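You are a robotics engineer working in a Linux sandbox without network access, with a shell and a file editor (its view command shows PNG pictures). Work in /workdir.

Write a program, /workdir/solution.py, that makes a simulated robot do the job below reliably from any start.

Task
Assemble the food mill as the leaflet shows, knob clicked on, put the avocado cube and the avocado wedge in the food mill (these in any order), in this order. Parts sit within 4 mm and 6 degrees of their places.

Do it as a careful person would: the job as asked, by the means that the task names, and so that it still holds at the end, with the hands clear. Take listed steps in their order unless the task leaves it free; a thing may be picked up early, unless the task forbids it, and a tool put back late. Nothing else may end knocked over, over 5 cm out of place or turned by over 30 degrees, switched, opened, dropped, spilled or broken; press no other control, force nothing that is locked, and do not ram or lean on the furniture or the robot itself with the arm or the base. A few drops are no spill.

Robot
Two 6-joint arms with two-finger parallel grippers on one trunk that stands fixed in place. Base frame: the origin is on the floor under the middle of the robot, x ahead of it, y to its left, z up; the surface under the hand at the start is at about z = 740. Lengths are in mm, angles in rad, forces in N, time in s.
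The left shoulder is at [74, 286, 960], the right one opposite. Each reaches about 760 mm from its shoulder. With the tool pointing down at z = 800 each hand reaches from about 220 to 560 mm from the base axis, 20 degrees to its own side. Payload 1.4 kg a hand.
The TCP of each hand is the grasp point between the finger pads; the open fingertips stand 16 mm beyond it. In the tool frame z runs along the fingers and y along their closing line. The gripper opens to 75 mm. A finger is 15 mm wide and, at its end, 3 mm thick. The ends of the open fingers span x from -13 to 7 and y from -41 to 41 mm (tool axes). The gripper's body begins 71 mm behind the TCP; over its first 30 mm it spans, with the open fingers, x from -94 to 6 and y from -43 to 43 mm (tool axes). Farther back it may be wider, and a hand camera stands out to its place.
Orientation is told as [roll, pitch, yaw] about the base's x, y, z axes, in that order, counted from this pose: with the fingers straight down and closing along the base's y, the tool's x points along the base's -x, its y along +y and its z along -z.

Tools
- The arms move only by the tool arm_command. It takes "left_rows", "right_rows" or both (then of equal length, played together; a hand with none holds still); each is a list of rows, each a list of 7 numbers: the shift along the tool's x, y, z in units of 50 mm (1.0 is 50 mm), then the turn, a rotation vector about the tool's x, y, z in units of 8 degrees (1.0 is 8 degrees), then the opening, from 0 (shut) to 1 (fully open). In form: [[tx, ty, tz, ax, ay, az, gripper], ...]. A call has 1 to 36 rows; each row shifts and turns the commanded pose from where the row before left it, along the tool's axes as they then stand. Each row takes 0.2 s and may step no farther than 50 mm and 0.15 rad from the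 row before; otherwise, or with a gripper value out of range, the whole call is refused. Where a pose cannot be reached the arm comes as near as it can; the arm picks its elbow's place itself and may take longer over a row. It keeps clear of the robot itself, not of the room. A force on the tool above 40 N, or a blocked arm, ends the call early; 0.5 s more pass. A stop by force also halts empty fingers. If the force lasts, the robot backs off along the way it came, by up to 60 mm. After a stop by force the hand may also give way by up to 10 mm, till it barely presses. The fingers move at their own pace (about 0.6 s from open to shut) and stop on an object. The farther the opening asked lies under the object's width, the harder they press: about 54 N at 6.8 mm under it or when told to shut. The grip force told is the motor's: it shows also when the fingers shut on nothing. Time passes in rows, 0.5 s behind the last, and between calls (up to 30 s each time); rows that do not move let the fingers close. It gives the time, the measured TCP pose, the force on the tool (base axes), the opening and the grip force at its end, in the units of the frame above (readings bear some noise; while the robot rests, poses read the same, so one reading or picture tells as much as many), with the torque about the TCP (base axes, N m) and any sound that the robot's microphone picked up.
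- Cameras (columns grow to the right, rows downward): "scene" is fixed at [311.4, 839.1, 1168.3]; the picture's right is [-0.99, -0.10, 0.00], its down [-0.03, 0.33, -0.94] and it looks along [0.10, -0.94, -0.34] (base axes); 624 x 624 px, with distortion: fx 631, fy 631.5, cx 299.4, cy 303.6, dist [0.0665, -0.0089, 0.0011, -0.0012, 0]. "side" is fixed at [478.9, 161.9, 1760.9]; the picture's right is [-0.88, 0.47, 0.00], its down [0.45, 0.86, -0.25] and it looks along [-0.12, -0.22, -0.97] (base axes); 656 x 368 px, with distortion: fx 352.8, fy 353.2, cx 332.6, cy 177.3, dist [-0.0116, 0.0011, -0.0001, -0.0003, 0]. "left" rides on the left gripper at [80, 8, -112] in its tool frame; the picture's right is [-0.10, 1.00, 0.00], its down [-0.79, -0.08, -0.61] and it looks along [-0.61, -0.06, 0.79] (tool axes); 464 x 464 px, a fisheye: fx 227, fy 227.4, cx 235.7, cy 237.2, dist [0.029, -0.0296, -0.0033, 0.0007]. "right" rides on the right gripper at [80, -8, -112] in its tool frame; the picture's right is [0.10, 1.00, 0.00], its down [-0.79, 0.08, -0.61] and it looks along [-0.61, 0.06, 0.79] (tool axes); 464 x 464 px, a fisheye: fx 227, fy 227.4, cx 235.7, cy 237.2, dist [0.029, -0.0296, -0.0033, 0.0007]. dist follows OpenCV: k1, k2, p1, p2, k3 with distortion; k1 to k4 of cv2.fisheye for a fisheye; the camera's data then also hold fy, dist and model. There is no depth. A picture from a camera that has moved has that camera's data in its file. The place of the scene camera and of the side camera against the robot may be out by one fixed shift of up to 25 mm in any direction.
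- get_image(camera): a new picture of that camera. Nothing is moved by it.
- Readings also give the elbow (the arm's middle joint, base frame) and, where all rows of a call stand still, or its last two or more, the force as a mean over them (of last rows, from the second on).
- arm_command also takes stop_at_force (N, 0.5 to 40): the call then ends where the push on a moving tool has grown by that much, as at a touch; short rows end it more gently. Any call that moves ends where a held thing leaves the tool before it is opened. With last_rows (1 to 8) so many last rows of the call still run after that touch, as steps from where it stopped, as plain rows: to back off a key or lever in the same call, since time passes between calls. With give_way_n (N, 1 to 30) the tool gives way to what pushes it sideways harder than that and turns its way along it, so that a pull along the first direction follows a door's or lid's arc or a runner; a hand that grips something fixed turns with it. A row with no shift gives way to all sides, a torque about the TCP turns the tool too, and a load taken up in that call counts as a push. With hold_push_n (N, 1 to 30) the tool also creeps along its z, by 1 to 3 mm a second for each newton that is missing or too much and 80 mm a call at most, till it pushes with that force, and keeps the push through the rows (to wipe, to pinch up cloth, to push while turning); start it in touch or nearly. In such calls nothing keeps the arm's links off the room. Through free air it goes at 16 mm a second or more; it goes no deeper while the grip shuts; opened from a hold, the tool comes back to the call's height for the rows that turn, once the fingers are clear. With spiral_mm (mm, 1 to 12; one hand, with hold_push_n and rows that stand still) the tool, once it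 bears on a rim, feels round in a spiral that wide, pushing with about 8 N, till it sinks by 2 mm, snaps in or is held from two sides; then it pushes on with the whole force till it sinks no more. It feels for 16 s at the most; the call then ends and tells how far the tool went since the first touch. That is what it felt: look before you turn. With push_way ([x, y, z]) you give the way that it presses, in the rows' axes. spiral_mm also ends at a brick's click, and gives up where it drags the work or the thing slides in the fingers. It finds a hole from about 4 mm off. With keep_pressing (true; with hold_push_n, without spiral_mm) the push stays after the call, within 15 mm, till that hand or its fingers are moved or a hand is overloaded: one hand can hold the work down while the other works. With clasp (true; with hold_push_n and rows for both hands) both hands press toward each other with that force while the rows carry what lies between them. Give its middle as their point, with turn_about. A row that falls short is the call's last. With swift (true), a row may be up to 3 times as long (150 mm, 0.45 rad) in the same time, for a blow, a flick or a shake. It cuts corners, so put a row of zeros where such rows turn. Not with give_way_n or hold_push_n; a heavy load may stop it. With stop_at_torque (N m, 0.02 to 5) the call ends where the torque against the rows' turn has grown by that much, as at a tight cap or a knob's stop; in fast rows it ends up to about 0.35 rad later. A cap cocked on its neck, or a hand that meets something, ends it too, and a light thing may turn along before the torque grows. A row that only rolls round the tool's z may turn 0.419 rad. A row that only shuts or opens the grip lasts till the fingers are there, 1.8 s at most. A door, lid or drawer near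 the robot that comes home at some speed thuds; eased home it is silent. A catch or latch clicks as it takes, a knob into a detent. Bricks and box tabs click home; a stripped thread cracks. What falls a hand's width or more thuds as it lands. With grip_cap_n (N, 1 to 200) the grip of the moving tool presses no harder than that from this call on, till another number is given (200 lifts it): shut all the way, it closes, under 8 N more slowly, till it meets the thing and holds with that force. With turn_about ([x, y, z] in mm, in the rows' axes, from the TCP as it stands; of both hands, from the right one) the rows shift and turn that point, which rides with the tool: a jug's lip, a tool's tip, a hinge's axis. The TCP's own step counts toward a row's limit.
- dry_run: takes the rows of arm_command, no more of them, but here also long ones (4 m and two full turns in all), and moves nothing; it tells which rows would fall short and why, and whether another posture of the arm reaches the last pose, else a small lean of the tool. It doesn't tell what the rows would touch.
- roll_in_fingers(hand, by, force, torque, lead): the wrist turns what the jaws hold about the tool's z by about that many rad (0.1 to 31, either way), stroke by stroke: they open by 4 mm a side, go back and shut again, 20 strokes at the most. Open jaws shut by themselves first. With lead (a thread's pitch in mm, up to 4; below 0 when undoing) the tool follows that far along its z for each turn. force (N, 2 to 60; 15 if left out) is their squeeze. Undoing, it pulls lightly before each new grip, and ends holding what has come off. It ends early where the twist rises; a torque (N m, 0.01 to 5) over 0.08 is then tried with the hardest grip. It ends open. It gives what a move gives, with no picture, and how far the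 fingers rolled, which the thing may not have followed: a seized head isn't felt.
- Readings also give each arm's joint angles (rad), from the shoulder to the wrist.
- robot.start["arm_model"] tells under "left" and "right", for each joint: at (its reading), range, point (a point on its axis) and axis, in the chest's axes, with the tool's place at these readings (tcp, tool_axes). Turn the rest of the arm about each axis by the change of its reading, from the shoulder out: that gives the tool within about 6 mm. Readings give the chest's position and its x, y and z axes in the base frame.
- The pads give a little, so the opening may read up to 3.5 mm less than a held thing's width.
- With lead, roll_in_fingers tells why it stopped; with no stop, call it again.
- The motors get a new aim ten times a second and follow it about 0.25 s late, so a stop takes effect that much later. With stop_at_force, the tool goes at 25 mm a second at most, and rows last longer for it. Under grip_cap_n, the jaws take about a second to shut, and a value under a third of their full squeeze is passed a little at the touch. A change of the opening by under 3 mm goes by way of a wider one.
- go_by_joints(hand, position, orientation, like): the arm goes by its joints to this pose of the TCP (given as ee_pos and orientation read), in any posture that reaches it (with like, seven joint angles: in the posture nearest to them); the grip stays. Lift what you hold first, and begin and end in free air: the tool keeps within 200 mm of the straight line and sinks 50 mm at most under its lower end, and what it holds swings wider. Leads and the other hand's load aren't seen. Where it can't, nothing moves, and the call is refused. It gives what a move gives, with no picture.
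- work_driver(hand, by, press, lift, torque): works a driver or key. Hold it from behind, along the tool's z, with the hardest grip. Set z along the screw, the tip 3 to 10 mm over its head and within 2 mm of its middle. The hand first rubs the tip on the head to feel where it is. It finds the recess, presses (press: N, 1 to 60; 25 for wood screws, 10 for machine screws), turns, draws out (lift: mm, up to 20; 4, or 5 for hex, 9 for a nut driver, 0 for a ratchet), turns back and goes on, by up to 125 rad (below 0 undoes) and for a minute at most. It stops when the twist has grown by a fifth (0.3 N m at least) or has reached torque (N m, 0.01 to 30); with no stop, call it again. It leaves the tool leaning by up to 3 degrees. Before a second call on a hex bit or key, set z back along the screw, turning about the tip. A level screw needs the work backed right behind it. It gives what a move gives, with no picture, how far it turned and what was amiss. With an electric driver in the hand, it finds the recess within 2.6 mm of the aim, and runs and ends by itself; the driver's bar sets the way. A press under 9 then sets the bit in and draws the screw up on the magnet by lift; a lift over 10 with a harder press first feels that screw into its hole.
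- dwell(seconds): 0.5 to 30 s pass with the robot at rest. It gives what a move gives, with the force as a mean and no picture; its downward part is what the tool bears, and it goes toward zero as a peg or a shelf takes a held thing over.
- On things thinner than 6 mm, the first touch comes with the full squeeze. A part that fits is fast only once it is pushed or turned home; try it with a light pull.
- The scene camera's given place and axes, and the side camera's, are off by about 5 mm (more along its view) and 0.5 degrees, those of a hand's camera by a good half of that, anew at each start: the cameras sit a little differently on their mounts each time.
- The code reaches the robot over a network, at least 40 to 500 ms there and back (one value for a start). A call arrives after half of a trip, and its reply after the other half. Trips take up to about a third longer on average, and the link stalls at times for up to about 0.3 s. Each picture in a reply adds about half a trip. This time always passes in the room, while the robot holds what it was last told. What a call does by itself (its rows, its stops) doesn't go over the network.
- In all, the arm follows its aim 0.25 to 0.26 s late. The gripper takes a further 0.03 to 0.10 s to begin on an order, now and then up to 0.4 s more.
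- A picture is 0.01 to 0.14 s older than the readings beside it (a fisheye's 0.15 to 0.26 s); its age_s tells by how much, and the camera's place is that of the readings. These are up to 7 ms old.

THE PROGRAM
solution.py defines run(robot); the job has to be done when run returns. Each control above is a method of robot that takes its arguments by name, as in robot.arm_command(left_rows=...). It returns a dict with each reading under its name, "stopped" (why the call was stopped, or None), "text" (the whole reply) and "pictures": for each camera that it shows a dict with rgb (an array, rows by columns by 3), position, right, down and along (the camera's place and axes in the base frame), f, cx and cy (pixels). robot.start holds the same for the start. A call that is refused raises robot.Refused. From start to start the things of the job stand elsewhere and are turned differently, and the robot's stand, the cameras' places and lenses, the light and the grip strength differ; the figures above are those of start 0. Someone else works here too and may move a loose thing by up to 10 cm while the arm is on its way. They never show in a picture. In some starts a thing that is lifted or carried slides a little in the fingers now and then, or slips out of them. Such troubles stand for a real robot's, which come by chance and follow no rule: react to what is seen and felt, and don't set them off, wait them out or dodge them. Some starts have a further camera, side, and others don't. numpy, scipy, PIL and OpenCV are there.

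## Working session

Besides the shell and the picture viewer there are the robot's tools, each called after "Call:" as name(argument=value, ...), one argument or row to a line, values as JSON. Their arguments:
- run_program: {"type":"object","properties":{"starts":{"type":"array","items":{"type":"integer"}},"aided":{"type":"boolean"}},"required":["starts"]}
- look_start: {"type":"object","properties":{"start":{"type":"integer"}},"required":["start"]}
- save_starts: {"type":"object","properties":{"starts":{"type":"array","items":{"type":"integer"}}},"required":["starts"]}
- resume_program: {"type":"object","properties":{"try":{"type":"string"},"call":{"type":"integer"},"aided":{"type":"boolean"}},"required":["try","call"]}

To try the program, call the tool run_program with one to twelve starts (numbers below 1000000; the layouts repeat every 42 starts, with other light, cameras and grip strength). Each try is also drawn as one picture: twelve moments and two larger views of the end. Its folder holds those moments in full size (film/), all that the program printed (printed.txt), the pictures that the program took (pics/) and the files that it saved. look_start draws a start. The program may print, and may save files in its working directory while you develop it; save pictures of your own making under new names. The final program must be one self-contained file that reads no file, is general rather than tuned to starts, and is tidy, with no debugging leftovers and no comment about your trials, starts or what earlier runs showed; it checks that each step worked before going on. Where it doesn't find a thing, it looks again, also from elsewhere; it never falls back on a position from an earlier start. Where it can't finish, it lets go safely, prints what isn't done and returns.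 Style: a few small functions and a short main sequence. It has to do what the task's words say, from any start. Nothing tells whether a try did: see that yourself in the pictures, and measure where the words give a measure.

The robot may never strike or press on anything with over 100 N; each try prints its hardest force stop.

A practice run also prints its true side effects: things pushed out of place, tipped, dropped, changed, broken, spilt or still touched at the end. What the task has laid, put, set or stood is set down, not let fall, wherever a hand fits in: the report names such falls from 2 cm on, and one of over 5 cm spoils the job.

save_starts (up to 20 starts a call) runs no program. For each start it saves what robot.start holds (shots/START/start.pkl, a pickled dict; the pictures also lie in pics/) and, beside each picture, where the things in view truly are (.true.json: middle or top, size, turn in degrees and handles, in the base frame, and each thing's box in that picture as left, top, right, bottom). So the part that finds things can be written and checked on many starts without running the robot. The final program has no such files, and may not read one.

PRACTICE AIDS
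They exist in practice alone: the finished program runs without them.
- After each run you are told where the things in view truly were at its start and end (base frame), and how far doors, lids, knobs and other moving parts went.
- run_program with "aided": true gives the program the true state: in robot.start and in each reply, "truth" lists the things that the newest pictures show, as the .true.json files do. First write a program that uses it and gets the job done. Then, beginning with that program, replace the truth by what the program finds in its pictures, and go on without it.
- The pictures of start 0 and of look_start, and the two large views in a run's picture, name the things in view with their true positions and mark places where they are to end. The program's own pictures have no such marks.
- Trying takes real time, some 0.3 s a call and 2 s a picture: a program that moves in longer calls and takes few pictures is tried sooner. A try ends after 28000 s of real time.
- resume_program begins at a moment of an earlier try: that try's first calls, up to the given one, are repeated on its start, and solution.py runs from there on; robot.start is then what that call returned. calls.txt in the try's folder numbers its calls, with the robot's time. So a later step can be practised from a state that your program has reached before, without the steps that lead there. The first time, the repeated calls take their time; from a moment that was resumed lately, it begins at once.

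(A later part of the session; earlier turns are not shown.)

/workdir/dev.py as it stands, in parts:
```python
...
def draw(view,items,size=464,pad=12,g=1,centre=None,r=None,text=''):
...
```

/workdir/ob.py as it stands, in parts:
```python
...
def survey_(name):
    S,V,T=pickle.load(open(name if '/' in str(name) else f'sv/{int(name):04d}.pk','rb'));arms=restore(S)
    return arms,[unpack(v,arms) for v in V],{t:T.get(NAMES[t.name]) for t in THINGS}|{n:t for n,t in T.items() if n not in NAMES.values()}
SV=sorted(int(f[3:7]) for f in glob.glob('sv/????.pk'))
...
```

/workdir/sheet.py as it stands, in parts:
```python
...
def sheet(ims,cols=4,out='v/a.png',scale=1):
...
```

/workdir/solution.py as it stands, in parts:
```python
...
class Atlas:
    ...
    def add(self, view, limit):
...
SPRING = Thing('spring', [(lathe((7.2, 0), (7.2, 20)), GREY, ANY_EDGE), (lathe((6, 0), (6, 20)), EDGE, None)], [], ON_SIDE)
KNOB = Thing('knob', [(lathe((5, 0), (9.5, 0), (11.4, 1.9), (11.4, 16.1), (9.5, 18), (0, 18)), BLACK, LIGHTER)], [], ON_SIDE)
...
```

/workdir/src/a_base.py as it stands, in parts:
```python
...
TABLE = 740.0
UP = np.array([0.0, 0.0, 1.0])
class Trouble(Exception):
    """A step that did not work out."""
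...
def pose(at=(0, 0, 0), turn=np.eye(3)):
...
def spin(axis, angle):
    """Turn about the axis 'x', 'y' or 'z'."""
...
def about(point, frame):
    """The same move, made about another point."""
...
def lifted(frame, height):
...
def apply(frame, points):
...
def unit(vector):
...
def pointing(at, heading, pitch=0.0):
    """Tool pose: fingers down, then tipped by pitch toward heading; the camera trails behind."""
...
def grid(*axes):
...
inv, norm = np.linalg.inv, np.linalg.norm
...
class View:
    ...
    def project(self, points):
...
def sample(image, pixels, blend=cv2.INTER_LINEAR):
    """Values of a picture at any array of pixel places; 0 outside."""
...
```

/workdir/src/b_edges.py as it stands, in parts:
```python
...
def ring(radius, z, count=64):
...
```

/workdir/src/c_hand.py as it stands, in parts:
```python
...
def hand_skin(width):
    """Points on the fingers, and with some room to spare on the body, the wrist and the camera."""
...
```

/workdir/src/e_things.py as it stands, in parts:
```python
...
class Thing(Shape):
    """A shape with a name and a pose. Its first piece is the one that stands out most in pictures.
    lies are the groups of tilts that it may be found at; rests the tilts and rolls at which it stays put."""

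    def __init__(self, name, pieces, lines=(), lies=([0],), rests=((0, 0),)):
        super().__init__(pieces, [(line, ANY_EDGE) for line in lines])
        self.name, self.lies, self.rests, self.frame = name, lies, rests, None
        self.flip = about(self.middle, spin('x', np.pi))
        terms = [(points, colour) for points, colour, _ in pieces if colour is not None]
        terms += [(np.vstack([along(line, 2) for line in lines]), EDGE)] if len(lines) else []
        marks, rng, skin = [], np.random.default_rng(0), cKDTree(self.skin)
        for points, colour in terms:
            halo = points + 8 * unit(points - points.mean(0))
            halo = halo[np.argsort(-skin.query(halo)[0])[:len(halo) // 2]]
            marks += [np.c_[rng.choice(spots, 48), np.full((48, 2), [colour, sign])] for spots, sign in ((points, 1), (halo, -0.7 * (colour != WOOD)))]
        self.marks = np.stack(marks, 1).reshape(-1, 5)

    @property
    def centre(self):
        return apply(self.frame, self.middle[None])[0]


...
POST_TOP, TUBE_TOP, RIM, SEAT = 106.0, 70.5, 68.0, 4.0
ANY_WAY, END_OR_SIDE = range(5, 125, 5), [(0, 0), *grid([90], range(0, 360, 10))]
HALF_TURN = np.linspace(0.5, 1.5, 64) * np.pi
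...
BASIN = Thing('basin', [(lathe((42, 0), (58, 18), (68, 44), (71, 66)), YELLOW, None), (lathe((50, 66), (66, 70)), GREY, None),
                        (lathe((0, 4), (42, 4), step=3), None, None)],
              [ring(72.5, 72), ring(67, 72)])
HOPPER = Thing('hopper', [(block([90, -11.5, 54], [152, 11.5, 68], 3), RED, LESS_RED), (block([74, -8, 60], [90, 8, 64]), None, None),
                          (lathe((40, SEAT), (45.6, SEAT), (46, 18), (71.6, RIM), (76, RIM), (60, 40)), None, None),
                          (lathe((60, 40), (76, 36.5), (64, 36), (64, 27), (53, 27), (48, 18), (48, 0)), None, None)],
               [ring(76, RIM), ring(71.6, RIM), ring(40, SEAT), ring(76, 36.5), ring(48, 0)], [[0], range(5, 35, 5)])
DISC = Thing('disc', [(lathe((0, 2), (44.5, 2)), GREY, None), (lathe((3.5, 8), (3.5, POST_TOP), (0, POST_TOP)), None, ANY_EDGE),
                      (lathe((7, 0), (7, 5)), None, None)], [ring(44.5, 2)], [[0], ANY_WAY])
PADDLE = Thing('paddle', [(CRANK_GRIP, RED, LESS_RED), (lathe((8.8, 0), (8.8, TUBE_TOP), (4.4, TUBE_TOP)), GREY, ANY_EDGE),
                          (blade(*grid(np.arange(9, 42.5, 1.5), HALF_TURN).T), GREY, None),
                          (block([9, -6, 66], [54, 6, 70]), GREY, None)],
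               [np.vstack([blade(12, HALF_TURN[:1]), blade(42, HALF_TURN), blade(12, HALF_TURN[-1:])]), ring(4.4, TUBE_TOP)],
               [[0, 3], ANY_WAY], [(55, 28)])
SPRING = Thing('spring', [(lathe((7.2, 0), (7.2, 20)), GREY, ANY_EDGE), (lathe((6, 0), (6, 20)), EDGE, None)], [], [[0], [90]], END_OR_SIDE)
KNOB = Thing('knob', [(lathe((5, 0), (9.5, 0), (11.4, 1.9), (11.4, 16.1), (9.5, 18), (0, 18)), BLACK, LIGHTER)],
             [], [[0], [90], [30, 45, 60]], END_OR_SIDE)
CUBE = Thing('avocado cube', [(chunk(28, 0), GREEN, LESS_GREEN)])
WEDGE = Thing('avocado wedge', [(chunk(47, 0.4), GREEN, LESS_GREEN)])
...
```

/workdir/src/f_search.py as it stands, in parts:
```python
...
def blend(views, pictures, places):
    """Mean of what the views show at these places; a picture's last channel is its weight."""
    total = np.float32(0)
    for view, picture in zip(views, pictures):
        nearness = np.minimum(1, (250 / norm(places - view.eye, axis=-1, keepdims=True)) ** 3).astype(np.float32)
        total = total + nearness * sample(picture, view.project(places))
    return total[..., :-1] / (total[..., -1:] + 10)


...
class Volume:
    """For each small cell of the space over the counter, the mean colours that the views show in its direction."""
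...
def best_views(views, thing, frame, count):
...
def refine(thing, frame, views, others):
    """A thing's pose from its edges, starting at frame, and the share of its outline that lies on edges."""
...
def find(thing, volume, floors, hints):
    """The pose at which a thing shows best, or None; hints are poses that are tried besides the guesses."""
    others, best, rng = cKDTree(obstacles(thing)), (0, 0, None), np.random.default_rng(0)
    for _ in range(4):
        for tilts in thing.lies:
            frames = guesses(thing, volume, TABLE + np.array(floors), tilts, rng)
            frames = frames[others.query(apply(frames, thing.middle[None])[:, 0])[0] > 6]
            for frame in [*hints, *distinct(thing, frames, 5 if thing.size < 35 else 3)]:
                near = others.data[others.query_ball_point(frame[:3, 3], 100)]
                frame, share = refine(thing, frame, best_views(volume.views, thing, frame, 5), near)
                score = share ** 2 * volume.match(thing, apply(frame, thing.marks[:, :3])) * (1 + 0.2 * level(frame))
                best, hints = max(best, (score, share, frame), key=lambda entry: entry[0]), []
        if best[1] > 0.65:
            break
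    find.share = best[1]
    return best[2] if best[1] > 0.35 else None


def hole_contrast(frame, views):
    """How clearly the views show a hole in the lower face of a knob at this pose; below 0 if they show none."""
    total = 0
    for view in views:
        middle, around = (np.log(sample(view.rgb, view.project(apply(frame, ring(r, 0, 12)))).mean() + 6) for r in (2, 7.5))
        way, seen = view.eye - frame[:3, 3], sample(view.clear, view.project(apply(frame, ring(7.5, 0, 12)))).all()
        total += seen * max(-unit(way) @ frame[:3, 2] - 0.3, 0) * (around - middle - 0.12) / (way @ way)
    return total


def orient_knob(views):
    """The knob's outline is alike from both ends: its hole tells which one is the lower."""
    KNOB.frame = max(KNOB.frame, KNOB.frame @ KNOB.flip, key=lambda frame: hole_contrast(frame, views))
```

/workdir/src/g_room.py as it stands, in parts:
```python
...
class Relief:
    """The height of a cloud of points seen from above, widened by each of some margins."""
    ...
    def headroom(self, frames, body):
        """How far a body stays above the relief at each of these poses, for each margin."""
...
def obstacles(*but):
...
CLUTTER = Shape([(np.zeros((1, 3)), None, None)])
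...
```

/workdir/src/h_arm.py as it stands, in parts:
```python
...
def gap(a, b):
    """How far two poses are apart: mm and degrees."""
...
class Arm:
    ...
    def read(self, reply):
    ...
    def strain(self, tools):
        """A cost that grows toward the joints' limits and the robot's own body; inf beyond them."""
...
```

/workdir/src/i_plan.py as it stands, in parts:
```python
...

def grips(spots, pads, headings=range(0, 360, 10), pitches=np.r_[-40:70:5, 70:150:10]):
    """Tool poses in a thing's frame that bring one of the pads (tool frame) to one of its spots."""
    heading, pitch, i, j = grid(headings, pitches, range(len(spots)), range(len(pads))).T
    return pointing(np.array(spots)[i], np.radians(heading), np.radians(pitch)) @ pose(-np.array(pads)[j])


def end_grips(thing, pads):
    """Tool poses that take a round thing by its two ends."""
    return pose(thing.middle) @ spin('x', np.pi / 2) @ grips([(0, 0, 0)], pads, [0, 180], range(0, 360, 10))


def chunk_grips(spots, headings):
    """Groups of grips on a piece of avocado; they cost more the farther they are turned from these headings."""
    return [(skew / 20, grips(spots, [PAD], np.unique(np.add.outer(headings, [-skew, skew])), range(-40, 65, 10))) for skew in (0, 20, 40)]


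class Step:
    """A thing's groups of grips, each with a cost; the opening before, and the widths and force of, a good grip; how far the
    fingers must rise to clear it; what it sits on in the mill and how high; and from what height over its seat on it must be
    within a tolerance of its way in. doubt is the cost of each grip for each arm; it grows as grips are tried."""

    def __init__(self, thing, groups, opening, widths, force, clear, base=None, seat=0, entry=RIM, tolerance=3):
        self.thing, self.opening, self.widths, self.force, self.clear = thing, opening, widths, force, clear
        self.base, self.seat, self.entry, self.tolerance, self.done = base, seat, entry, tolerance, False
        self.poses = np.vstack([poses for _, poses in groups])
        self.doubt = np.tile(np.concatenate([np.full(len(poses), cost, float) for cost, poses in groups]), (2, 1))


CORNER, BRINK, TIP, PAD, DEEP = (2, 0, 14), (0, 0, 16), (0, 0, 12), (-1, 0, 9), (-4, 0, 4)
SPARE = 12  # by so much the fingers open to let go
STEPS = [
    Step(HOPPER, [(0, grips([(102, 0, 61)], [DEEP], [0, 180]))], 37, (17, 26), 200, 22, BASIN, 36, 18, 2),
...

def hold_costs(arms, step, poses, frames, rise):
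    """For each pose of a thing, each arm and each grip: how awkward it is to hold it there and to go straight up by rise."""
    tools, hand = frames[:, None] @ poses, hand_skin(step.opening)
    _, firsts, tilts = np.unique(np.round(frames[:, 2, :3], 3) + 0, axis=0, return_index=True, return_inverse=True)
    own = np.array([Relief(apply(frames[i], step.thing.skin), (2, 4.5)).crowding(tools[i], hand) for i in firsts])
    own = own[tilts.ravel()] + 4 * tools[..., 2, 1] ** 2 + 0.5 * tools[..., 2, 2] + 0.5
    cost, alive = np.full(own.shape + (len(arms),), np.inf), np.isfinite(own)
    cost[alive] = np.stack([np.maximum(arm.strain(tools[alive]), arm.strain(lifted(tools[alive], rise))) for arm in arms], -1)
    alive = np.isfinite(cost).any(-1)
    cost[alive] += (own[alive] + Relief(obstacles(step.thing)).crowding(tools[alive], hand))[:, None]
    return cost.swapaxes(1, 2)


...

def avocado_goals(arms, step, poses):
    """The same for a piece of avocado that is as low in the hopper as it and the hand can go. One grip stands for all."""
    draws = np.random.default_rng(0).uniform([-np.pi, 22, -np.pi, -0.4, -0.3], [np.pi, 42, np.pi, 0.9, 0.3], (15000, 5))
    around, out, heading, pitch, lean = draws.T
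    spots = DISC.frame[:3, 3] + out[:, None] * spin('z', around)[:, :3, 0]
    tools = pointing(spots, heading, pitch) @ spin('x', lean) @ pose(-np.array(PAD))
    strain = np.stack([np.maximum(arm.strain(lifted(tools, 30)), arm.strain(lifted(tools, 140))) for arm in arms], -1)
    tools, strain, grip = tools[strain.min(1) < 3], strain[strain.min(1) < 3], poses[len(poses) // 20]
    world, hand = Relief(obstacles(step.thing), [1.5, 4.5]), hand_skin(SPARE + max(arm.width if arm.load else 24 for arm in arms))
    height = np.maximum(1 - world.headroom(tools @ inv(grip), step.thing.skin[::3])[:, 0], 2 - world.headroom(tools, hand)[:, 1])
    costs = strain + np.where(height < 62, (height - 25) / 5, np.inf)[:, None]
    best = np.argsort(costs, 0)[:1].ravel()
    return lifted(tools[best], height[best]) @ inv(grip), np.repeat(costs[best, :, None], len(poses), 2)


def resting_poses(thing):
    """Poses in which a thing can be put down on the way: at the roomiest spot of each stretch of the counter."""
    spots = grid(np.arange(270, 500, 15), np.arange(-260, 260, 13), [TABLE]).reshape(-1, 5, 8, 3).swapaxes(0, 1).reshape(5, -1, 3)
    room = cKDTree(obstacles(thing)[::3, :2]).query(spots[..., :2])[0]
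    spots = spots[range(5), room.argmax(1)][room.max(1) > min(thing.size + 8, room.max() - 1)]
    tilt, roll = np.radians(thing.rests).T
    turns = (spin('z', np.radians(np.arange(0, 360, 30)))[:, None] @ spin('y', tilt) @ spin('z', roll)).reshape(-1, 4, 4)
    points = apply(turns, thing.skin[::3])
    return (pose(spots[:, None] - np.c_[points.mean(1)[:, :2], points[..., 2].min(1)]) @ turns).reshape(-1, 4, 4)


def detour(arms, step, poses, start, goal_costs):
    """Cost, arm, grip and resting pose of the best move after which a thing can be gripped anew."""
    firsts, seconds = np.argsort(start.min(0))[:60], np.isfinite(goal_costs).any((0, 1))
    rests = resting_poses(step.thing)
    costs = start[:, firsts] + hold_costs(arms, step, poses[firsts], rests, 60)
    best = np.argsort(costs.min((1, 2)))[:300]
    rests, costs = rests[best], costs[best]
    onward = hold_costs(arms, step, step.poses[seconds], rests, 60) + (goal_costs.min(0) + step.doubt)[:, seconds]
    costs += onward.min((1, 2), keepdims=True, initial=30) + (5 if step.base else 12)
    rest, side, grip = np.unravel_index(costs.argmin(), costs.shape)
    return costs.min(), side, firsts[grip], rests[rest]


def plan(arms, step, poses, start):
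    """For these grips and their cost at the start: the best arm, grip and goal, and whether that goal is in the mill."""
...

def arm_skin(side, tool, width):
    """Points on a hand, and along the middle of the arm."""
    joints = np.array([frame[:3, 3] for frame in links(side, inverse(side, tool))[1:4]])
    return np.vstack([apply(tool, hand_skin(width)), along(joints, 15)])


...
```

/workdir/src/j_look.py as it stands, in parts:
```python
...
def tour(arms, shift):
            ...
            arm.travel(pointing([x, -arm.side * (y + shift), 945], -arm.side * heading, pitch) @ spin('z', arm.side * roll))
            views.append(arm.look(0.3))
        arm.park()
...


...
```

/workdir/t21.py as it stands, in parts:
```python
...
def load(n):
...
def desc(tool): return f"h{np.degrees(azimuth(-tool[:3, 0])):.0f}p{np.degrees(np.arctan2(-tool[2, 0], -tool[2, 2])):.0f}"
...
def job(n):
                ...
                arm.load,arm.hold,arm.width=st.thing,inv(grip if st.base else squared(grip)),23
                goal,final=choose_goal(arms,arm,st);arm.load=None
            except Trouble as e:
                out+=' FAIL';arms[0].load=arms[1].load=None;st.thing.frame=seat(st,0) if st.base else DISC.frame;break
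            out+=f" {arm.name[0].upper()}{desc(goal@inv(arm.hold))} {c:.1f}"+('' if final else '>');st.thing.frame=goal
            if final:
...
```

View /workdir/v/a.png

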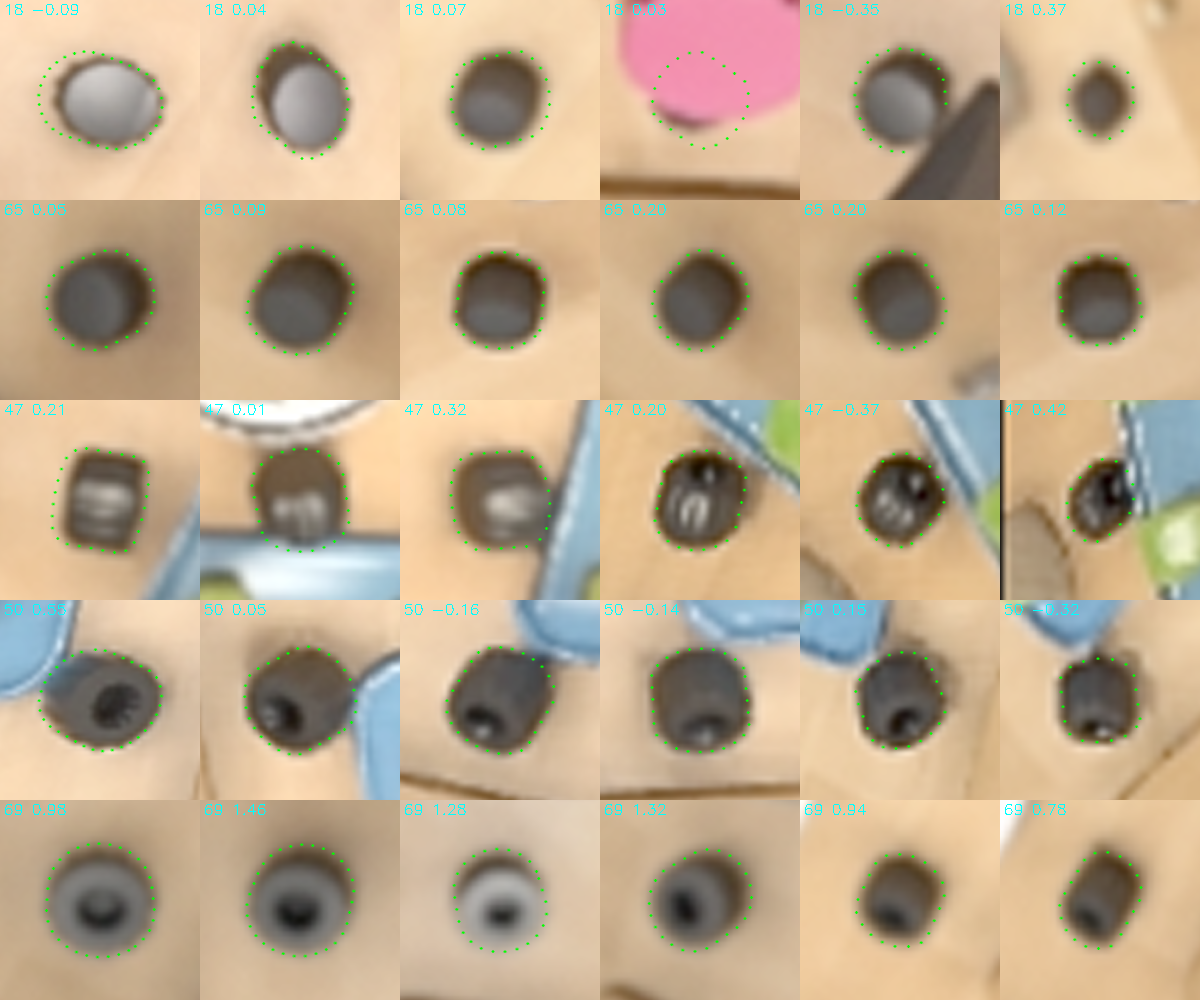

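```bash
cd /workdir; export OMP_NUM_THREADS=1 OPENBLAS_NUM_THREADS=1; python3 - <<'E'
s=open('/workdir/src/f_search.py').read()
a=s.index('def hole_contrast(');b=s.index('def orient_knob(')
s=s[:a]+'''def hole_contrast(frame, views):
    """How clearly the views show a dark spot in the lower face of a knob at this pose; below 0 if they show none."""
    total, spots = 0, frame @ pose(grid(*[np.arange(-4, 5)] * 2, [0]))
    for view in views:
        middle, around = (np.log(sample(view.rgb, view.project(apply(spots, ring(r, 0, 16)))).mean(-1) + 6) for r in (1.5, 6))
        contrast, way = np.max(np.percentile(around, 15, 1) - middle.mean(1)), view.eye - frame[:3, 3]
        seen = sample(view.clear, view.project(apply(frame, ring(10, 0, 12)))).all()
        total += seen * max(-unit(way) @ frame[:3, 2] - 0.3, 0) * (contrast - 0.15) / (way @ way)
        hole_contrast.log.append((round(-unit(way) @ frame[:3, 2], 1), int(norm(way)), round(float(contrast), 2))) if seen and -unit(way) @ frame[:3, 2] > 0.3 and norm(way) < 330 else 0
    return total
hole_contrast.log = []


'''+s[b:]
s=s.replace("                best, hints = max","                find.log.append((tilts[0], round(share, 2), round(score, 2), int(np.degrees(np.arccos(np.clip(frame[2, 2],-1,1))))))\n                best, hints = max").replace("def hole_contrast(","find.log = []\ndef hole_contrast(")
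open('/workdir/src/f_search.py','w').write(s)
E
cat > q15.py <<'E'
from t21 import *
def job(n):
    cv2.setNumThreads(1);arms,V,T=load(n);vol=Volume(V);find.log.clear();CLUTTER.skin=np.zeros((1,3));SPRING.frame=None
    KNOB.frame=find(KNOB,vol,[0,4,12],[]);o=f"{n} T{T[KNOB]['tilt']} "+str([max((e for e in find.log if e[0]==g),key=lambda e:e[2])[1:] for g in (0,90,30)])
    for f in (KNOB.frame,KNOB.frame@KNOB.flip):
        hole_contrast.log.clear();h=hole_contrast(f,V);o+=f' | {1e5*h:.2f} '+' '.join(f'{e[2]}' for e in hole_contrast.log)
    return o.replace('np.float64','').replace('np.float32','')
with Pool(2) as p:
    for l in p.imap(job,SV): print(l,flush=True)
E
python3 q15.py
```

```text
3 T0 [((0.93), (0.62), 0), ((0.85), (0.48), 89), ((0.9), (0.48), 22)] | 0.00  | -0.25 -0.1
6 T0 [((0.92), (0.53), 0), ((0.84), (0.47), 89), ((0.84), (0.4), 31)] | 0.00  | -0.15 0.03
18 T0 [((0.56), (0.19), 0), ((0.56), (0.19), 90), ((0.6), (0.2), 44)] | 0.00  | 0.04 0.06 0.34
47 T85 [((0.71), (0.38), 0), ((0.79), (0.44), 89), ((0.85), (0.43), 77)] | 0.20  | -0.04 
50 T143 [((0.67), (0.35), 0), ((0.63), (0.31), 89), ((0.9), (0.54), 46)] | 0.00  | 0.80 0.66 0.97
51 T0 [((0.94), (0.68), 0), ((0.8), (0.51), 90), ((0.94), (0.59), 10)] | 0.00  | -0.13 0.03
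58 T0 [((0.93), (0.6), 0), ((0.76), (0.47), 89), ((0.84), (0.47), 32)] | 0.00  | -0.30 0.02 -0.0
59 T0 [((0.94), (0.75), 0), ((0.89), (0.63), 89), ((0.9), (0.52), 14)] | 0.00  | -0.21 0.03
65 T0 [((0.93), (0.64), 0), ((0.86), (0.58), 89), ((0.86), (0.49), 20)] | 0.00  | -0.21 0.05 0.05
67 T0 [((0.94), (0.68), 0), ((0.82), (0.52), 90), ((0.82), (0.44), 76)] | 0.00  | -0.23 -0.03 0.13
69 T180 [((0.83), (0.53), 0), ((0.72), (0.42), 89), ((0.79), (0.41), 44)] | 0.00  | 2.36 0.81 1.26
73 T0 [((0.93), (0.63), 0), ((0.72), (0.4), 89), ((0.9), (0.51), 12)] | 0.00  | -0.29 0.09 0.02
77 T0 [((0.93), (0.63), 0), ((0.87), (0.54), 90), ((0.91), (0.53), 21)] | 0.00  | -0.13 
86 T0 [((0.9), (0.58), 0), ((0.82), (0.54), 90), ((0.91), (0.49), 27)] | 0.00  | -0.28 -0.06
126 T0 [((0.94), (0.58), 0), ((0.79), (0.43), 90), ((0.82), (0.39), 39)] | 0.00  | -0.37 -0.17 0.09
```

```bash
cd /workdir; export OMP_NUM_THREADS=1 OPENBLAS_NUM_THREADS=1; cat > q16.py <<'E'
from t21 import *
arms,V,T=load(18);F=pose(KNOB.centre*[1,1,0]+[0,0,741]);vs=best_views(V,KNOB,F,8)
_fit=fit
def fit_(*a,**k):
    o=_fit(*a,**k);print((o[1]/(o[2]+1e-9)).round(2),o[2]);return o
import dev;dev.fit=fit_
ims=[]
for k in (5,8):
    G,sh=dev.refine(KNOB,F,vs[:k],np.zeros((0,3)));print(G[:3,3],sh)
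    ims+=[draw(v,[(KNOB,G)],size=150,pad=8,g=0.8) for v in vs]
sheet(ims,8)
E
python3 q16.py
```

```text
[[0.47 0.89 0.84 0.03 0.6 ]] [[44. 41. 33. 31. 28.]]
[ 402.44 -202.65  737.47] 0.5500398515406499
[[0.43 0.92 0.93 0.06 0.71 0.99 0.48 0.99]] [[44. 41. 33. 31. 28. 20. 16. 16.]]
[ 402.17 -202.67  737.25] 0.6369411722201986
```

View /workdir/v/a.png

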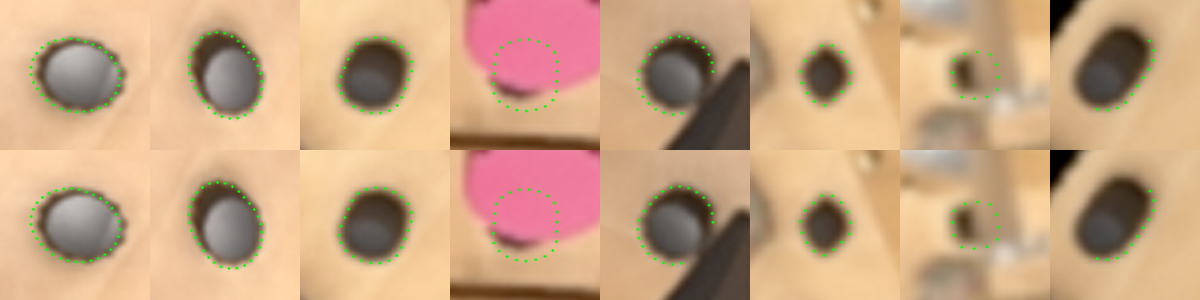

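```bash
cd /workdir; export OMP_NUM_THREADS=1 OPENBLAS_NUM_THREADS=1; sed -i 's/best_views(volume.views, thing, frame, 5)/best_views(volume.views, thing, frame, 7 if thing.size < 35 else 5)/' src/f_search.py; sed -i 's/views.append(arm.look(0.3))/views.append(arm.look(0.8))/' src/j_look.py
sed -i 's/    return arms,\[unpack(v,arms) for v in V\],{t:T.get(NAMES\[t.name\]) for t in THINGS}|/    V=[dict(v,play=0.8) for v in V]\n&/' ob.py; python3 q15.py; python3 t21.py
```

```text
3 T0 [((0.94), (0.61), 0), ((0.88), (0.51), 89), ((0.92), (0.53), 23)] | 0.00  | -0.27 -0.12
6 T0 [((0.92), (0.53), 0), ((0.86), (0.49), 89), ((0.87), (0.43), 30)] | 0.00  | -0.17 0.01
18 T0 [((0.75), (0.34), 0), ((0.64), (0.25), 89), ((0.69), (0.26), 37)] | 0.00  | -0.31 0.03 -0.09
47 T85 [((0.75), (0.42), 0), ((0.82), (0.46), 89), ((0.88), (0.46), 77)] | 0.08  | -0.07 
50 T143 [((0.73), (0.4), 0), ((0.7), (0.39), 90), ((0.92), (0.58), 45)] | 0.00  | 0.94 0.69 0.76 0.94
51 T0 [((0.95), (0.71), 0), ((0.8), (0.54), 90), ((0.95), (0.59), 9)] | 0.00  | -0.13 0.03
58 T0 [((0.94), (0.62), 0), ((0.79), (0.5), 89), ((0.86), (0.49), 31)] | 0.00  | -0.32 0.02 -0.01
59 T0 [((0.94), (0.75), 0), ((0.88), (0.66), 89), ((0.92), (0.53), 14)] | 0.00  | -0.20 0.03
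65 T0 [((0.94), (0.68), 0), ((0.87), (0.61), 90), ((0.92), (0.56), 18)] | 0.00  | -0.21 0.04 0.05
67 T0 [((0.95), (0.67), 0), ((0.83), (0.54), 89), ((0.82), (0.45), 73)] | 0.00  | -0.25 -0.05 0.12
69 T180 [((0.88), (0.6), 0), ((0.73), (0.43), 89), ((0.83), (0.44), 48)] | 0.00  | 2.36 0.82 1.25
73 T0 [((0.95), (0.63), 0), ((0.76), (0.45), 89), ((0.93), (0.54), 12)] | 0.00  | -0.29 0.08 0.02
77 T0 [((0.95), (0.64), 0), ((0.89), (0.59), 89), ((0.94), (0.57), 20)] | 0.00  | -0.13 
86 T0 [((0.91), (0.57), 0), ((0.8), (0.5), 90), ((0.83), (0.44), 30)] | 0.00  | -0.27 -0.07
126 T0 [((0.92), (0.54), 0), ((0.79), (0.44), 90), ((0.85), (0.43), 75)] | 0.00  | -0.39 -0.18 0.08
   3 | hop Lh-120p10 0.4 | dis Rh30p35 0.2 | pad Rh50p20 0.5 | spr Rh50p20 0.5 | kno Rh50p20 0.2 | wed Rh32p48 9.9 z46 | cub Rh97p36 4.4 z35 46s
   6 | hop Lh30p10 0.2 | dis Rh50p30 0.2 | pad Lh-0p15 0.1 | spr Rh50p30 0.6 | kno Lh70p-20 1.0 | wed Lh-32p33 8.6 z35 | cub Lh-111p1 4.8 z39 44s
  18 | hop Lh40p25 0.2 | dis Rh40p35 0.3 | pad Lh-30p25 0.6 | spr Lh-30p20 0.6 | kno Rh-30p-25 6.6> Lh-30p20 0.1 | wed Lh-12p42 5.9 z55 | cub Rh36p28 3.7 z35 66s
  47 | hop Lh70p-20 0.5 | dis Rh50p35 0.3 | pad Lh-70p20 0.6 | spr Lh20p20 0.6 | kno Rh30p80 3.6 | wed Lh-12p42 5.8 z50 | cub Rh36p28 3.6 z38 35s
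  50 | hop Lh-60p5 0.0 | dis Rh40p20 0.1 | pad Lh0p50 3.5 | spr Lh-50p45 0.9 | kno Rh120p-30 7.2> Rh60p60 0.9 | wed Rh106p15 5.7 z41 | cub Rh-14p12 3.0 z34 63s
  51 | hop Lh-50p5 0.0 | dis Rh40p35 0.3 | pad Rh50p70 3.9 | spr Lh-30p20 0.5 | kno Lh-70p40 0.5 | wed Rh68p46 5.6 z43 | cub Lh-51p27 4.3 z41 34s
  58 | hop Lh40p15 0.1 | dis Rh50p35 0.2 | pad Rh90p45 10.8> Rh50p55 3.8 | spr Rh50p40 0.7 | kno Lh20p25 0.3 | wed Rh-6p31 7.0 z38 | cub Lh-111p1 3.7 z37 41s
  59 | hop Lh-40p10 1.5 | dis Rh30p25 0.1 | pad Rh81p14 12.3> Lh-60p50 3.7 | spr Rh30p25 0.6 | kno Rh60p45 0.4 | wed Rh65p47 5.8 z51 | cub Lh-98p35 4.2 z36 36s
  65 | hop Lh-50p10 0.1 | dis Rh80p35 0.3 | pad FAIL | spr Rh60p20 15.5> Lh-20p80 1.2 | kno FAIL | wed Rh-12p42 6.0 z53 | cub Rh42p26 3.4 z38 70s
  67 | hop Lh40p20 0.6 | dis Lh-30p15 0.1 | pad Rh50p60 4.5 | spr Lh-30p15 0.5 | kno Rh50p35 0.2 | wed Lh-90p-4 5.7 z43 | cub Lh36p28 3.9 z33 33s
  69 | hop Lh-70p20 0.7 | dis Rh30p40 0.4 | pad Rh30p40 3.7 | spr Rh30p40 0.7 | kno FAIL | wed Rh-16p51 6.0 z48 | cub Lh-39p39 5.3 z46 26s
  73 | hop Lh-130p10 0.2 | dis Rh10p35 0.3 | pad Rh70p65 3.9 | spr Rh50p15 0.8 | kno Rh50p20 0.1 | wed Rh4p13 9.0 z45 | cub Lh-93p8 5.1 z35 35s
  77 | hop Lh-40p15 0.3 | dis Rh30p40 0.3 | pad Rh30p25 0.5 | spr Rh30p30 0.6 | kno Rh0p50 1.4 | wed Rh-12p42 6.0 z53 | cub Rh42p26 3.6 z39 23s
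  86 | hop Lh-30p10 0.3 | dis Rh40p35 0.3 | pad Rh-0p40 0.3 | spr Rh100p0 10.0> Lh-30p30 0.6 | kno Lh-30p30 0.2 | wed Rh17p49 6.0 z46 | cub Lh-71p31 4.9 z39 44s
 126 | hop Lh-90p5 1.2 | dis Rh40p25 0.2 | pad Rh90p50 3.5 | spr Rh-70p-40 2.0 | kno Lh-10p40 0.3 | wed Rh65p47 5.9 z55 | cub Rh-49p6 4.5 z41 29s
```

```bash
cd /workdir; export OMP_NUM_THREADS=1 OPENBLAS_NUM_THREADS=1; python3 - <<'E'
def sub(path, a, b, count=1):
    s=open(path).read(); assert a in s,(path,a); open(path,'w').write(s.replace(a,b,count))
def between(path,a,b,new):
    s=open(path).read();i=s.index(a);j=s.index(b,i);open(path,'w').write(s[:i]+new+s[j:])
p='/workdir/src/e_things.py'
sub(p,'''    lies are the groups of tilts that it may be found at; rests the tilts and rolls at which it stays put."""

    def __init__(self, name, pieces, lines=(), lies=([0],), rests=((0, 0),)):''','''    lies are the groups of tilts that it may be found at. rests are the ways to put it down: the tilt at which it is
    let go, the tilt at which it settles, and its roll. twins are the turns that leave it the same."""

    def __init__(self, name, pieces, lines=(), lies=([0],), rests=((0, 0, 0),), twins=np.eye(4)[None]):''')
sub(p,'''        self.name, self.lies, self.rests, self.frame = name, lies, rests, None
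        self.flip = about(self.middle, spin('x', np.pi))
''','''        self.name, self.lies, self.rests, self.twins, self.frame = name, lies, rests, twins, None
''')
sub(p,"ANY_WAY, END_OR_SIDE = range(5, 125, 5), [(0, 0), *grid([90], range(0, 360, 10))]","""ANY_WAY, END_OR_SIDE = range(5, 125, 5), [(0, 0, 0), *grid([70, 90, 110], [90], [0, 180])]
ROUND = spin('z', np.radians(np.arange(0, 360, 10)))
SPRING_FLIP, KNOB_FLIP = pose(np.outer([20, 18], UP)) @ spin('x', np.pi)""")
sub(p,"[[0], ANY_WAY])","[[0], ANY_WAY], twins=ROUND)")
sub(p,"[(55, 28)]","[(55, 55, 28)]")
sub(p,"[], [[0], [90]], END_OR_SIDE)","\n               [], [[0], [90]], END_OR_SIDE, np.vstack([ROUND, ROUND @ SPRING_FLIP]))")
sub(p,"[30, 45, 60]], END_OR_SIDE)","[30, 45, 60]], END_OR_SIDE, ROUND)")
for f in ('f_search','k_steps'): sub(f'/workdir/src/{f}.py','KNOB.flip','KNOB_FLIP')
p='/workdir/src/i_plan.py'
sub(p,"def grips(spots, pads, headings=range(0, 360, 10), pitches=","def grips(spots, pads, headings=(0,), pitches=")
sub(p,"grips([(0, 0, 0)], pads, [0, 180], range(0, 360, 10))","grips([(0, 0, 0)], pads, [0], [50, 70, 90, 110, 130])")
between(p,"STEPS = [","def hold_costs",'''AROUND = range(0, 360, 10)
STEPS = [
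    Step(HOPPER, [(0, grips([(102, 0, 61)], [DEEP], [0, 180]))], 37, (17, 26), 200, 22, BASIN, 36, 18, 2),
    Step(DISC, [(0, grips([(0, 0, 96)], [DEEP])), (0, grips([(0, 0, 72)], [PAD], pitches=range(50, 150, 10)))],
         21, (4, 10), 200, 25, HOPPER, SEAT, 16, 2),
    Step(PADDLE, [(0, grips([(0, 0, 44), (0, 0, 54)], [DEEP], AROUND)), (4, grips([(48.6, 0, 84)], [TIP], AROUND))],
         32, (14, 22), 200, 55, DISC, 5, POST_TOP - 5, 1.2),
    Step(SPRING, [(0, grips([(0, 0, 16.5)], [TIP])), (1, grips([(0, 0, 15)], [CORNER])), (2, end_grips(SPRING, [TIP, CORNER]))],
         30, (12.4, 22), 20, 18, DISC, 5 + TUBE_TOP, POST_TOP - 5 - TUBE_TOP, 1.5),
    Step(KNOB, [(0, grips([(0, 0, 12)], [PAD, TIP])), (1, grips([(0, 0, 7)], [PAD, TIP], pitches=range(100, 270, 5))),
                (1, end_grips(KNOB, [PAD, TIP, CORNER]))], 37, (15, 26), 200, 18, DISC, 94, POST_TOP - 94, 1.4),
    Step(WEDGE, chunk_grips([(0, -6, 16), (0, 6, 16)], [90, 270], 0) + chunk_grips([(0, 0, 14)], [0, 180], 1)[:2], 60, (12, 50), 12, 22),
    Step(CUBE, chunk_grips([(0, 0, 16)], [0, 90, 180, 270], 0), 46, (12, 38), 12, 22)]


''')
sub(p,"CORNER, BRINK, TIP, PAD, DEEP = (2, 0, 14), (0, 0, 16), ","CORNER, TIP, PAD, DEEP = (2, 0, 14), ")
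between(p,"def chunk_grips","class Step",'''def chunk_grips(spots, headings, cost):
    """Groups of grips on a piece of avocado; they cost more the farther they are turned from these headings."""
    return [(cost + skew / 20, grips(spots, [PAD], np.unique(np.add.outer(headings, [-skew, skew])), range(-40, 65, 10)))
            for skew in (0, 20, 40)]


''')
between(p,"def avocado_goals","def arm_skin",'''def avocado_goals(arms, step, poses):
    """The same for a piece of avocado that is as low in the hopper as it and the hand can go. One grip stands for all."""
    world, grip, rng = Relief(obstacles(step.thing), [1.5, 4.5]), poses[len(poses) // 100], np.random.default_rng(0)
    low, high = np.array([[-np.pi, 20, -np.pi, -0.5, -0.4], [np.pi, 42, np.pi, 1.0, 0.4]])
    goals, costs = np.tile(np.eye(4), (2, 1, 1)), np.full((2, 2, len(poses)), np.inf)
    for side, arm in enumerate(arms):
        hand, draws = hand_skin(SPARE + (arm.width if arm.load else 24)), rng.uniform(low, high, (6000, 5))
        for spread in (0.06, 0.04, 0.02, 0.01, 0):
            around, out, heading, pitch, lean = draws.T
            spots = DISC.frame[:3, 3] + out[:, None] * spin('z', around)[:, :3, 0]
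            tools = pointing(spots, heading, pitch) @ spin('x', lean) @ pose(-np.array(PAD))
            cost, height = np.maximum(arm.strain(lifted(tools, 30)), arm.strain(lifted(tools, 140))), np.zeros(len(tools))
            near = tools[cost < 4]
            height[cost < 4] = np.maximum(1 - world.headroom(near @ inv(grip), step.thing.skin[::3])[:, 0], 2 - world.headroom(near, hand)[:, 1])
            cost = np.where(cost < 4, cost + (height - 30) / 5, np.inf)
            draws = (draws[np.argsort(cost)[:20], None] + rng.normal(0, spread * (high - low), (20, 30, 5))).reshape(-1, 5)
        best = cost.argmin()
        goals[side], costs[side, side] = lifted(tools[best], height[best]) @ inv(grip), cost[best] if height[best] < 62 else np.inf
    return goals, costs


def resting_poses(thing):
    """Poses in which a thing can be let go on the way, at the roomiest spot of each stretch of the counter, and how it settles."""
    spots = grid(np.arange(270, 500, 15), np.arange(-260, 260, 13), [TABLE]).reshape(-1, 5, 8, 3).swapaxes(0, 1).reshape(5, -1, 3)
    room = cKDTree(obstacles(thing)[::3, :2]).query(spots[..., :2])[0]
    spots = spots[range(5), room.argmax(1)][room.max(1) > min(thing.size + 8, room.max() - 1)]
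    *tilts, roll = np.radians(thing.rests).T
    turns = (ROUND[::2, None, None] @ spin('y', np.transpose(tilts)) @ spin('z', roll)[:, None]).reshape(-1, 2, 4, 4)
    points = apply(turns, thing.skin[::3])
    under = np.concatenate([points.mean(-2)[..., :2], points[..., 2:].min(-2)], -1)
    return (pose(spots[:, None, None] - under) @ turns).reshape(-1, 2, 4, 4)


def detour(arms, step, poses, start, goal_costs):
    """Cost, arm, grip and resting poses of the best move after which a thing can be gripped anew."""
    firsts, seconds = np.argsort(start.min(0))[:120], np.isfinite(goal_costs).any((0, 1))
    rests = resting_poses(step.thing)
    costs = start[:, firsts] + hold_costs(arms, step, poses[firsts], rests[:, 0], 60) + gap(rests[:, 0], rests[:, 1])[1][:, None, None] / 10
    best = np.argsort(costs.min((1, 2)))[:300]
    rests, costs = rests[best], costs[best]
    twins = rests[:, 1, None] @ step.thing.twins[::18 if step.thing.rests is END_OR_SIDE else 2]
    onward = hold_costs(arms, step, step.poses[seconds], twins.reshape(-1, 4, 4), 60) + (goal_costs.min(0) + step.doubt)[:, seconds]
    costs += onward.reshape(len(rests), 1, -1).min(-1, keepdims=True, initial=30) + (5 if step.base else 12)
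    rest, side, grip = np.unravel_index(costs.argmin(), costs.shape)
    return costs.min(), side, firsts[grip], rests[rest]


def plan(arms, step, poses, start):
    """For these grips and their cost at the start: the best arm and grip, and the thing's pose in the mill or its resting poses."""
    find_goals = seat_goals if step.base else avocado_goals
    goals, costs = find_goals(arms, step, poses)
    goal, side, grip = np.unravel_index((start + costs).argmin(), costs.shape)
    options = [((start + costs).min(), side, grip, goals[[goal]])]
    if options[0][0] > 7:
        options.append(detour(arms, step, poses, start, costs if poses is step.poses else find_goals(arms, step, step.poses)[1]))
    cost, *choice = min(options, key=lambda option: option[0])
    if np.isinf(cost):
        raise Trouble(f'no grip brings the {step.thing.name} to its place')
    plan.cost = cost
    return choice


def choose_grip(arms, step):
    frames = step.thing.frame @ step.thing.twins
    start = hold_costs(arms, step, step.poses, frames, 60) + step.doubt
    side, grip, _ = plan(arms, step, step.poses, start.min(0))
    step.thing.frame = frames[start[:, side, grip].argmin()]
    return arms[side], step.poses[grip]


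def choose_goal(arms, arm, step):
    holds = arm.hold @ step.thing.twins
    start = np.array([[0 if each is arm else np.inf] * len(holds) for each in arms])
    _, twin, goals = plan(arms, step, inv(holds), start)
    arm.hold = holds[twin]
    return goals


''')
p='/workdir/t21.py'
sub(p,"goal,final=choose_goal(arms,arm,st);arm.load=None","G=choose_goal(arms,arm,st);goal,final=G[0],len(G)==1;arm.load=None;d0=desc(st.thing.frame@grip)")
sub(p,"""out+=f" {arm.name[0].upper()}{desc(goal@inv(arm.hold))} {c:.1f}"+('' if final else '>');st.thing.frame=goal""","""out+=f" {arm.name[0].upper()}{d0}:{desc(goal@inv(arm.hold))} {c:.1f}"+('' if final else '>');st.thing.frame=G[-1]""")
E
python3 t20.py 18 65 47 50; python3 t21.py
```

```text
   3 | hop Lh76p10:h-120p10 0.4 | dis Rh17p35:h30p35 0.2 | pad Rh5p19:h50p20 0.5 | spr Rh-38p20:h50p20 0.5 | kno Rh73p20:h50p20 0.2 | wed Rh29p20:h45p43 6.5 z45 | cub Rh65p40:h83p29 2.3 z34 39s
   6 | hop Lh86p10:h30p10 0.2 | dis Rh23p30:h50p30 0.2 | pad Lh-1p14:h-0p15 0.1 | spr Rh-28p30:h50p30 0.6 | kno Lh6p-20:h70p-20 1.0 | wed Lh-72p0:h-78p26 4.3 z25 | cub Lh-86p-30:h18p24 2.2 z35 33s
  18 | hop Lh34p25:h40p25 0.2 | dis Rh27p35:h40p35 0.3 | pad Lh-16p23:h-30p25 0.6 | spr Lh-78p20:h-30p20 0.6 | kno Rh6p20:h-30p-25 6.7> Lh-70p20:h-30p20 0.1 | wed Lh-22p-10:h9p41 2.7 z49 | cub Rh55p20:h79p28 1.8 z34 38s
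  47 | hop Lh-91p-20:h70p-20 0.5 | dis Rh30p35:h50p35 0.3 | pad Lh-6p18:h-70p20 0.6 | spr Lh-59p20:h20p20 0.6 | kno Rh100p-10:h30p80 3.6 | wed Lh-88p20:h-6p38 2.1 z43 | cub Lh-100p20:h32p5 1.4 z33 33s
  50 | hop Lh-8p5:h-60p5 0.0 | dis Rh14p20:h40p20 0.1 | pad Lh-95p-4:h0p50 3.5 | spr Lh-74p45:h-50p45 0.9 | kno Rh5p9:h120p-35 7.6> Rh-60p-30:h60p60 0.9 | wed Rh17p-20:h1p40 2.4 z37 | cub Rh7p-10:h69p27 1.7 z36 38s
  51 | hop Lh18p5:h-50p5 0.0 | dis Rh21p35:h40p35 0.3 | pad Rh8p8:h50p70 3.9 | spr Lh-51p20:h-30p20 0.5 | kno Lh-37p40:h-70p40 0.5 | wed Rh20p-10:h43p45 2.3 z41 | cub Lh-82p30:h-32p26 1.8 z34 30s
  58 | hop Lh78p15:h40p15 0.1 | dis Rh24p35:h50p35 0.2 | pad Lh31p-21:h-70p35 6.4 | spr Rh-28p40:h50p40 0.7 | kno Lh-52p25:h20p25 0.3 | wed Rh-2p-0:h4p32 4.0 z34 | cub Lh-103p20:h-102p24 1.8 z23 38s
  59 | hop Lh-114p10:h-40p10 1.5 | dis Rh4p25:h30p25 0.1 | pad Rh30p28:h71p14 12.3> Lh-94p-10:h-60p45 3.7 | spr Rh-75p25:h30p25 0.6 | kno Rh-43p45:h60p45 0.4 | wed Rh44p20:h-1p42 2.7 z45 | cub Rh33p0:h66p29 2.0 z37 48s
  65 | hop Lh-70p10:h-50p10 0.1 | dis Rh2p36:h80p35 0.3 | pad Rh-17p36:h-40p35 14.5> Rh-23p-24:h-0p30 3.4 | spr Rh47p49:h70p30 15.2> Lh-20p-10:h-20p80 1.2 | kno Rh6p50:h100p-20 9.0> Rh-80p-35:h10p55 0.6 | wed Rh13p-0:h3p43 2.7 z47 | cub Rh1p-0:h44p30 1.6 z36 62s
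  67 | hop Lh90p20:h40p20 0.6 | dis Lh-4p15:h-30p15 0.1 | pad Rh84p15:h50p60 4.5 | spr Lh-88p15:h-30p15 0.5 | kno Rh-22p35:h50p35 0.2 | wed Lh-57p0:h-103p2 2.7 z38 | cub Lh20p-30:h12p27 1.6 z30 37s
  69 | hop Lh-83p20:h-70p20 0.7 | dis Rh10p41:h30p40 0.4 | pad Rh96p-15:h30p40 3.7 | spr Rh39p40:h30p40 0.7 | kno Rh46p35:h100p-35 8.6> Rh-80p-35:h30p55 0.3 | wed Rh-23p10:h12p45 2.8 z45 | cub Rh56p10:h57p33 1.2 z32 33s
  73 | hop Lh7p10:h-130p10 0.2 | dis Rh18p35:h10p35 0.3 | pad Rh-38p10:h70p65 3.9 | spr Rh-61p15:h50p15 0.8 | kno Rh33p20:h50p20 0.1 | wed Lh-96p30:h-28p6 5.0 z47 | cub Lh23p40:h11p8 3.0 z38 33s
  77 | hop Lh-83p15:h-40p15 0.3 | dis Rh8p40:h30p40 0.3 | pad Rh3p23:h30p25 0.5 | spr Rh-4p30:h30p30 0.6 | kno Rh45p50:h-0p50 1.4 | wed Rh-2p0:h12p43 2.9 z48 | cub Rh-13p-0:h64p26 1.6 z35 30s
  86 | hop Lh-71p10:h-30p10 0.3 | dis Rh19p35:h40p35 0.3 | pad Rh-4p38:h-0p40 0.3 | spr Rh-28p0:h110p0 10.0> Lh-100p30:h-30p30 0.6 | kno Lh-69p30:h-30p30 0.2 | wed Rh42p0:h6p47 2.7 z43 | cub Lh-59p50:h-70p29 2.2 z28 35s
 126 | hop Lh-101p5:h-90p5 1.2 | dis Rh18p25:h40p25 0.2 | pad Rh74p1:h90p50 3.5 | spr Rh-10p-40:h-70p-40 2.0 | kno Lh-49p40:h-10p40 0.3 | wed Rh9p-10:h33p36 2.9 z49 | cub Rh88p-20:h-29p6 2.4 z36 39smultiprocessing.pool.RemoteTraceback: 
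"""
Traceback (most recent call last):
  File "/workdir/t20.py", line 10, in job
    hc=[1e5*hole_contrast(f,V) for f in (KNOB.frame,KNOB.frame@KNOB.flip)];orient_knob(V)
                                                               ^^^^^^^^^
AttributeError: 'Thing' object has no attribute 'flip'
"""

The above exception was the direct cause of the following exception:

Traceback (most recent call last):
  File "/workdir/t20.py", line 16, in <module>
    for l in p.imap(job,[int(a) for a in sys.argv[1:]] or SV): print(l,flush=True)
             ~~~~~~^^^^^^^^^^^^^^^^^^^^^^^^^^^^^^^^^^^^^^^^^^
AttributeError: 'Thing' object has no attribute 'flip'
```

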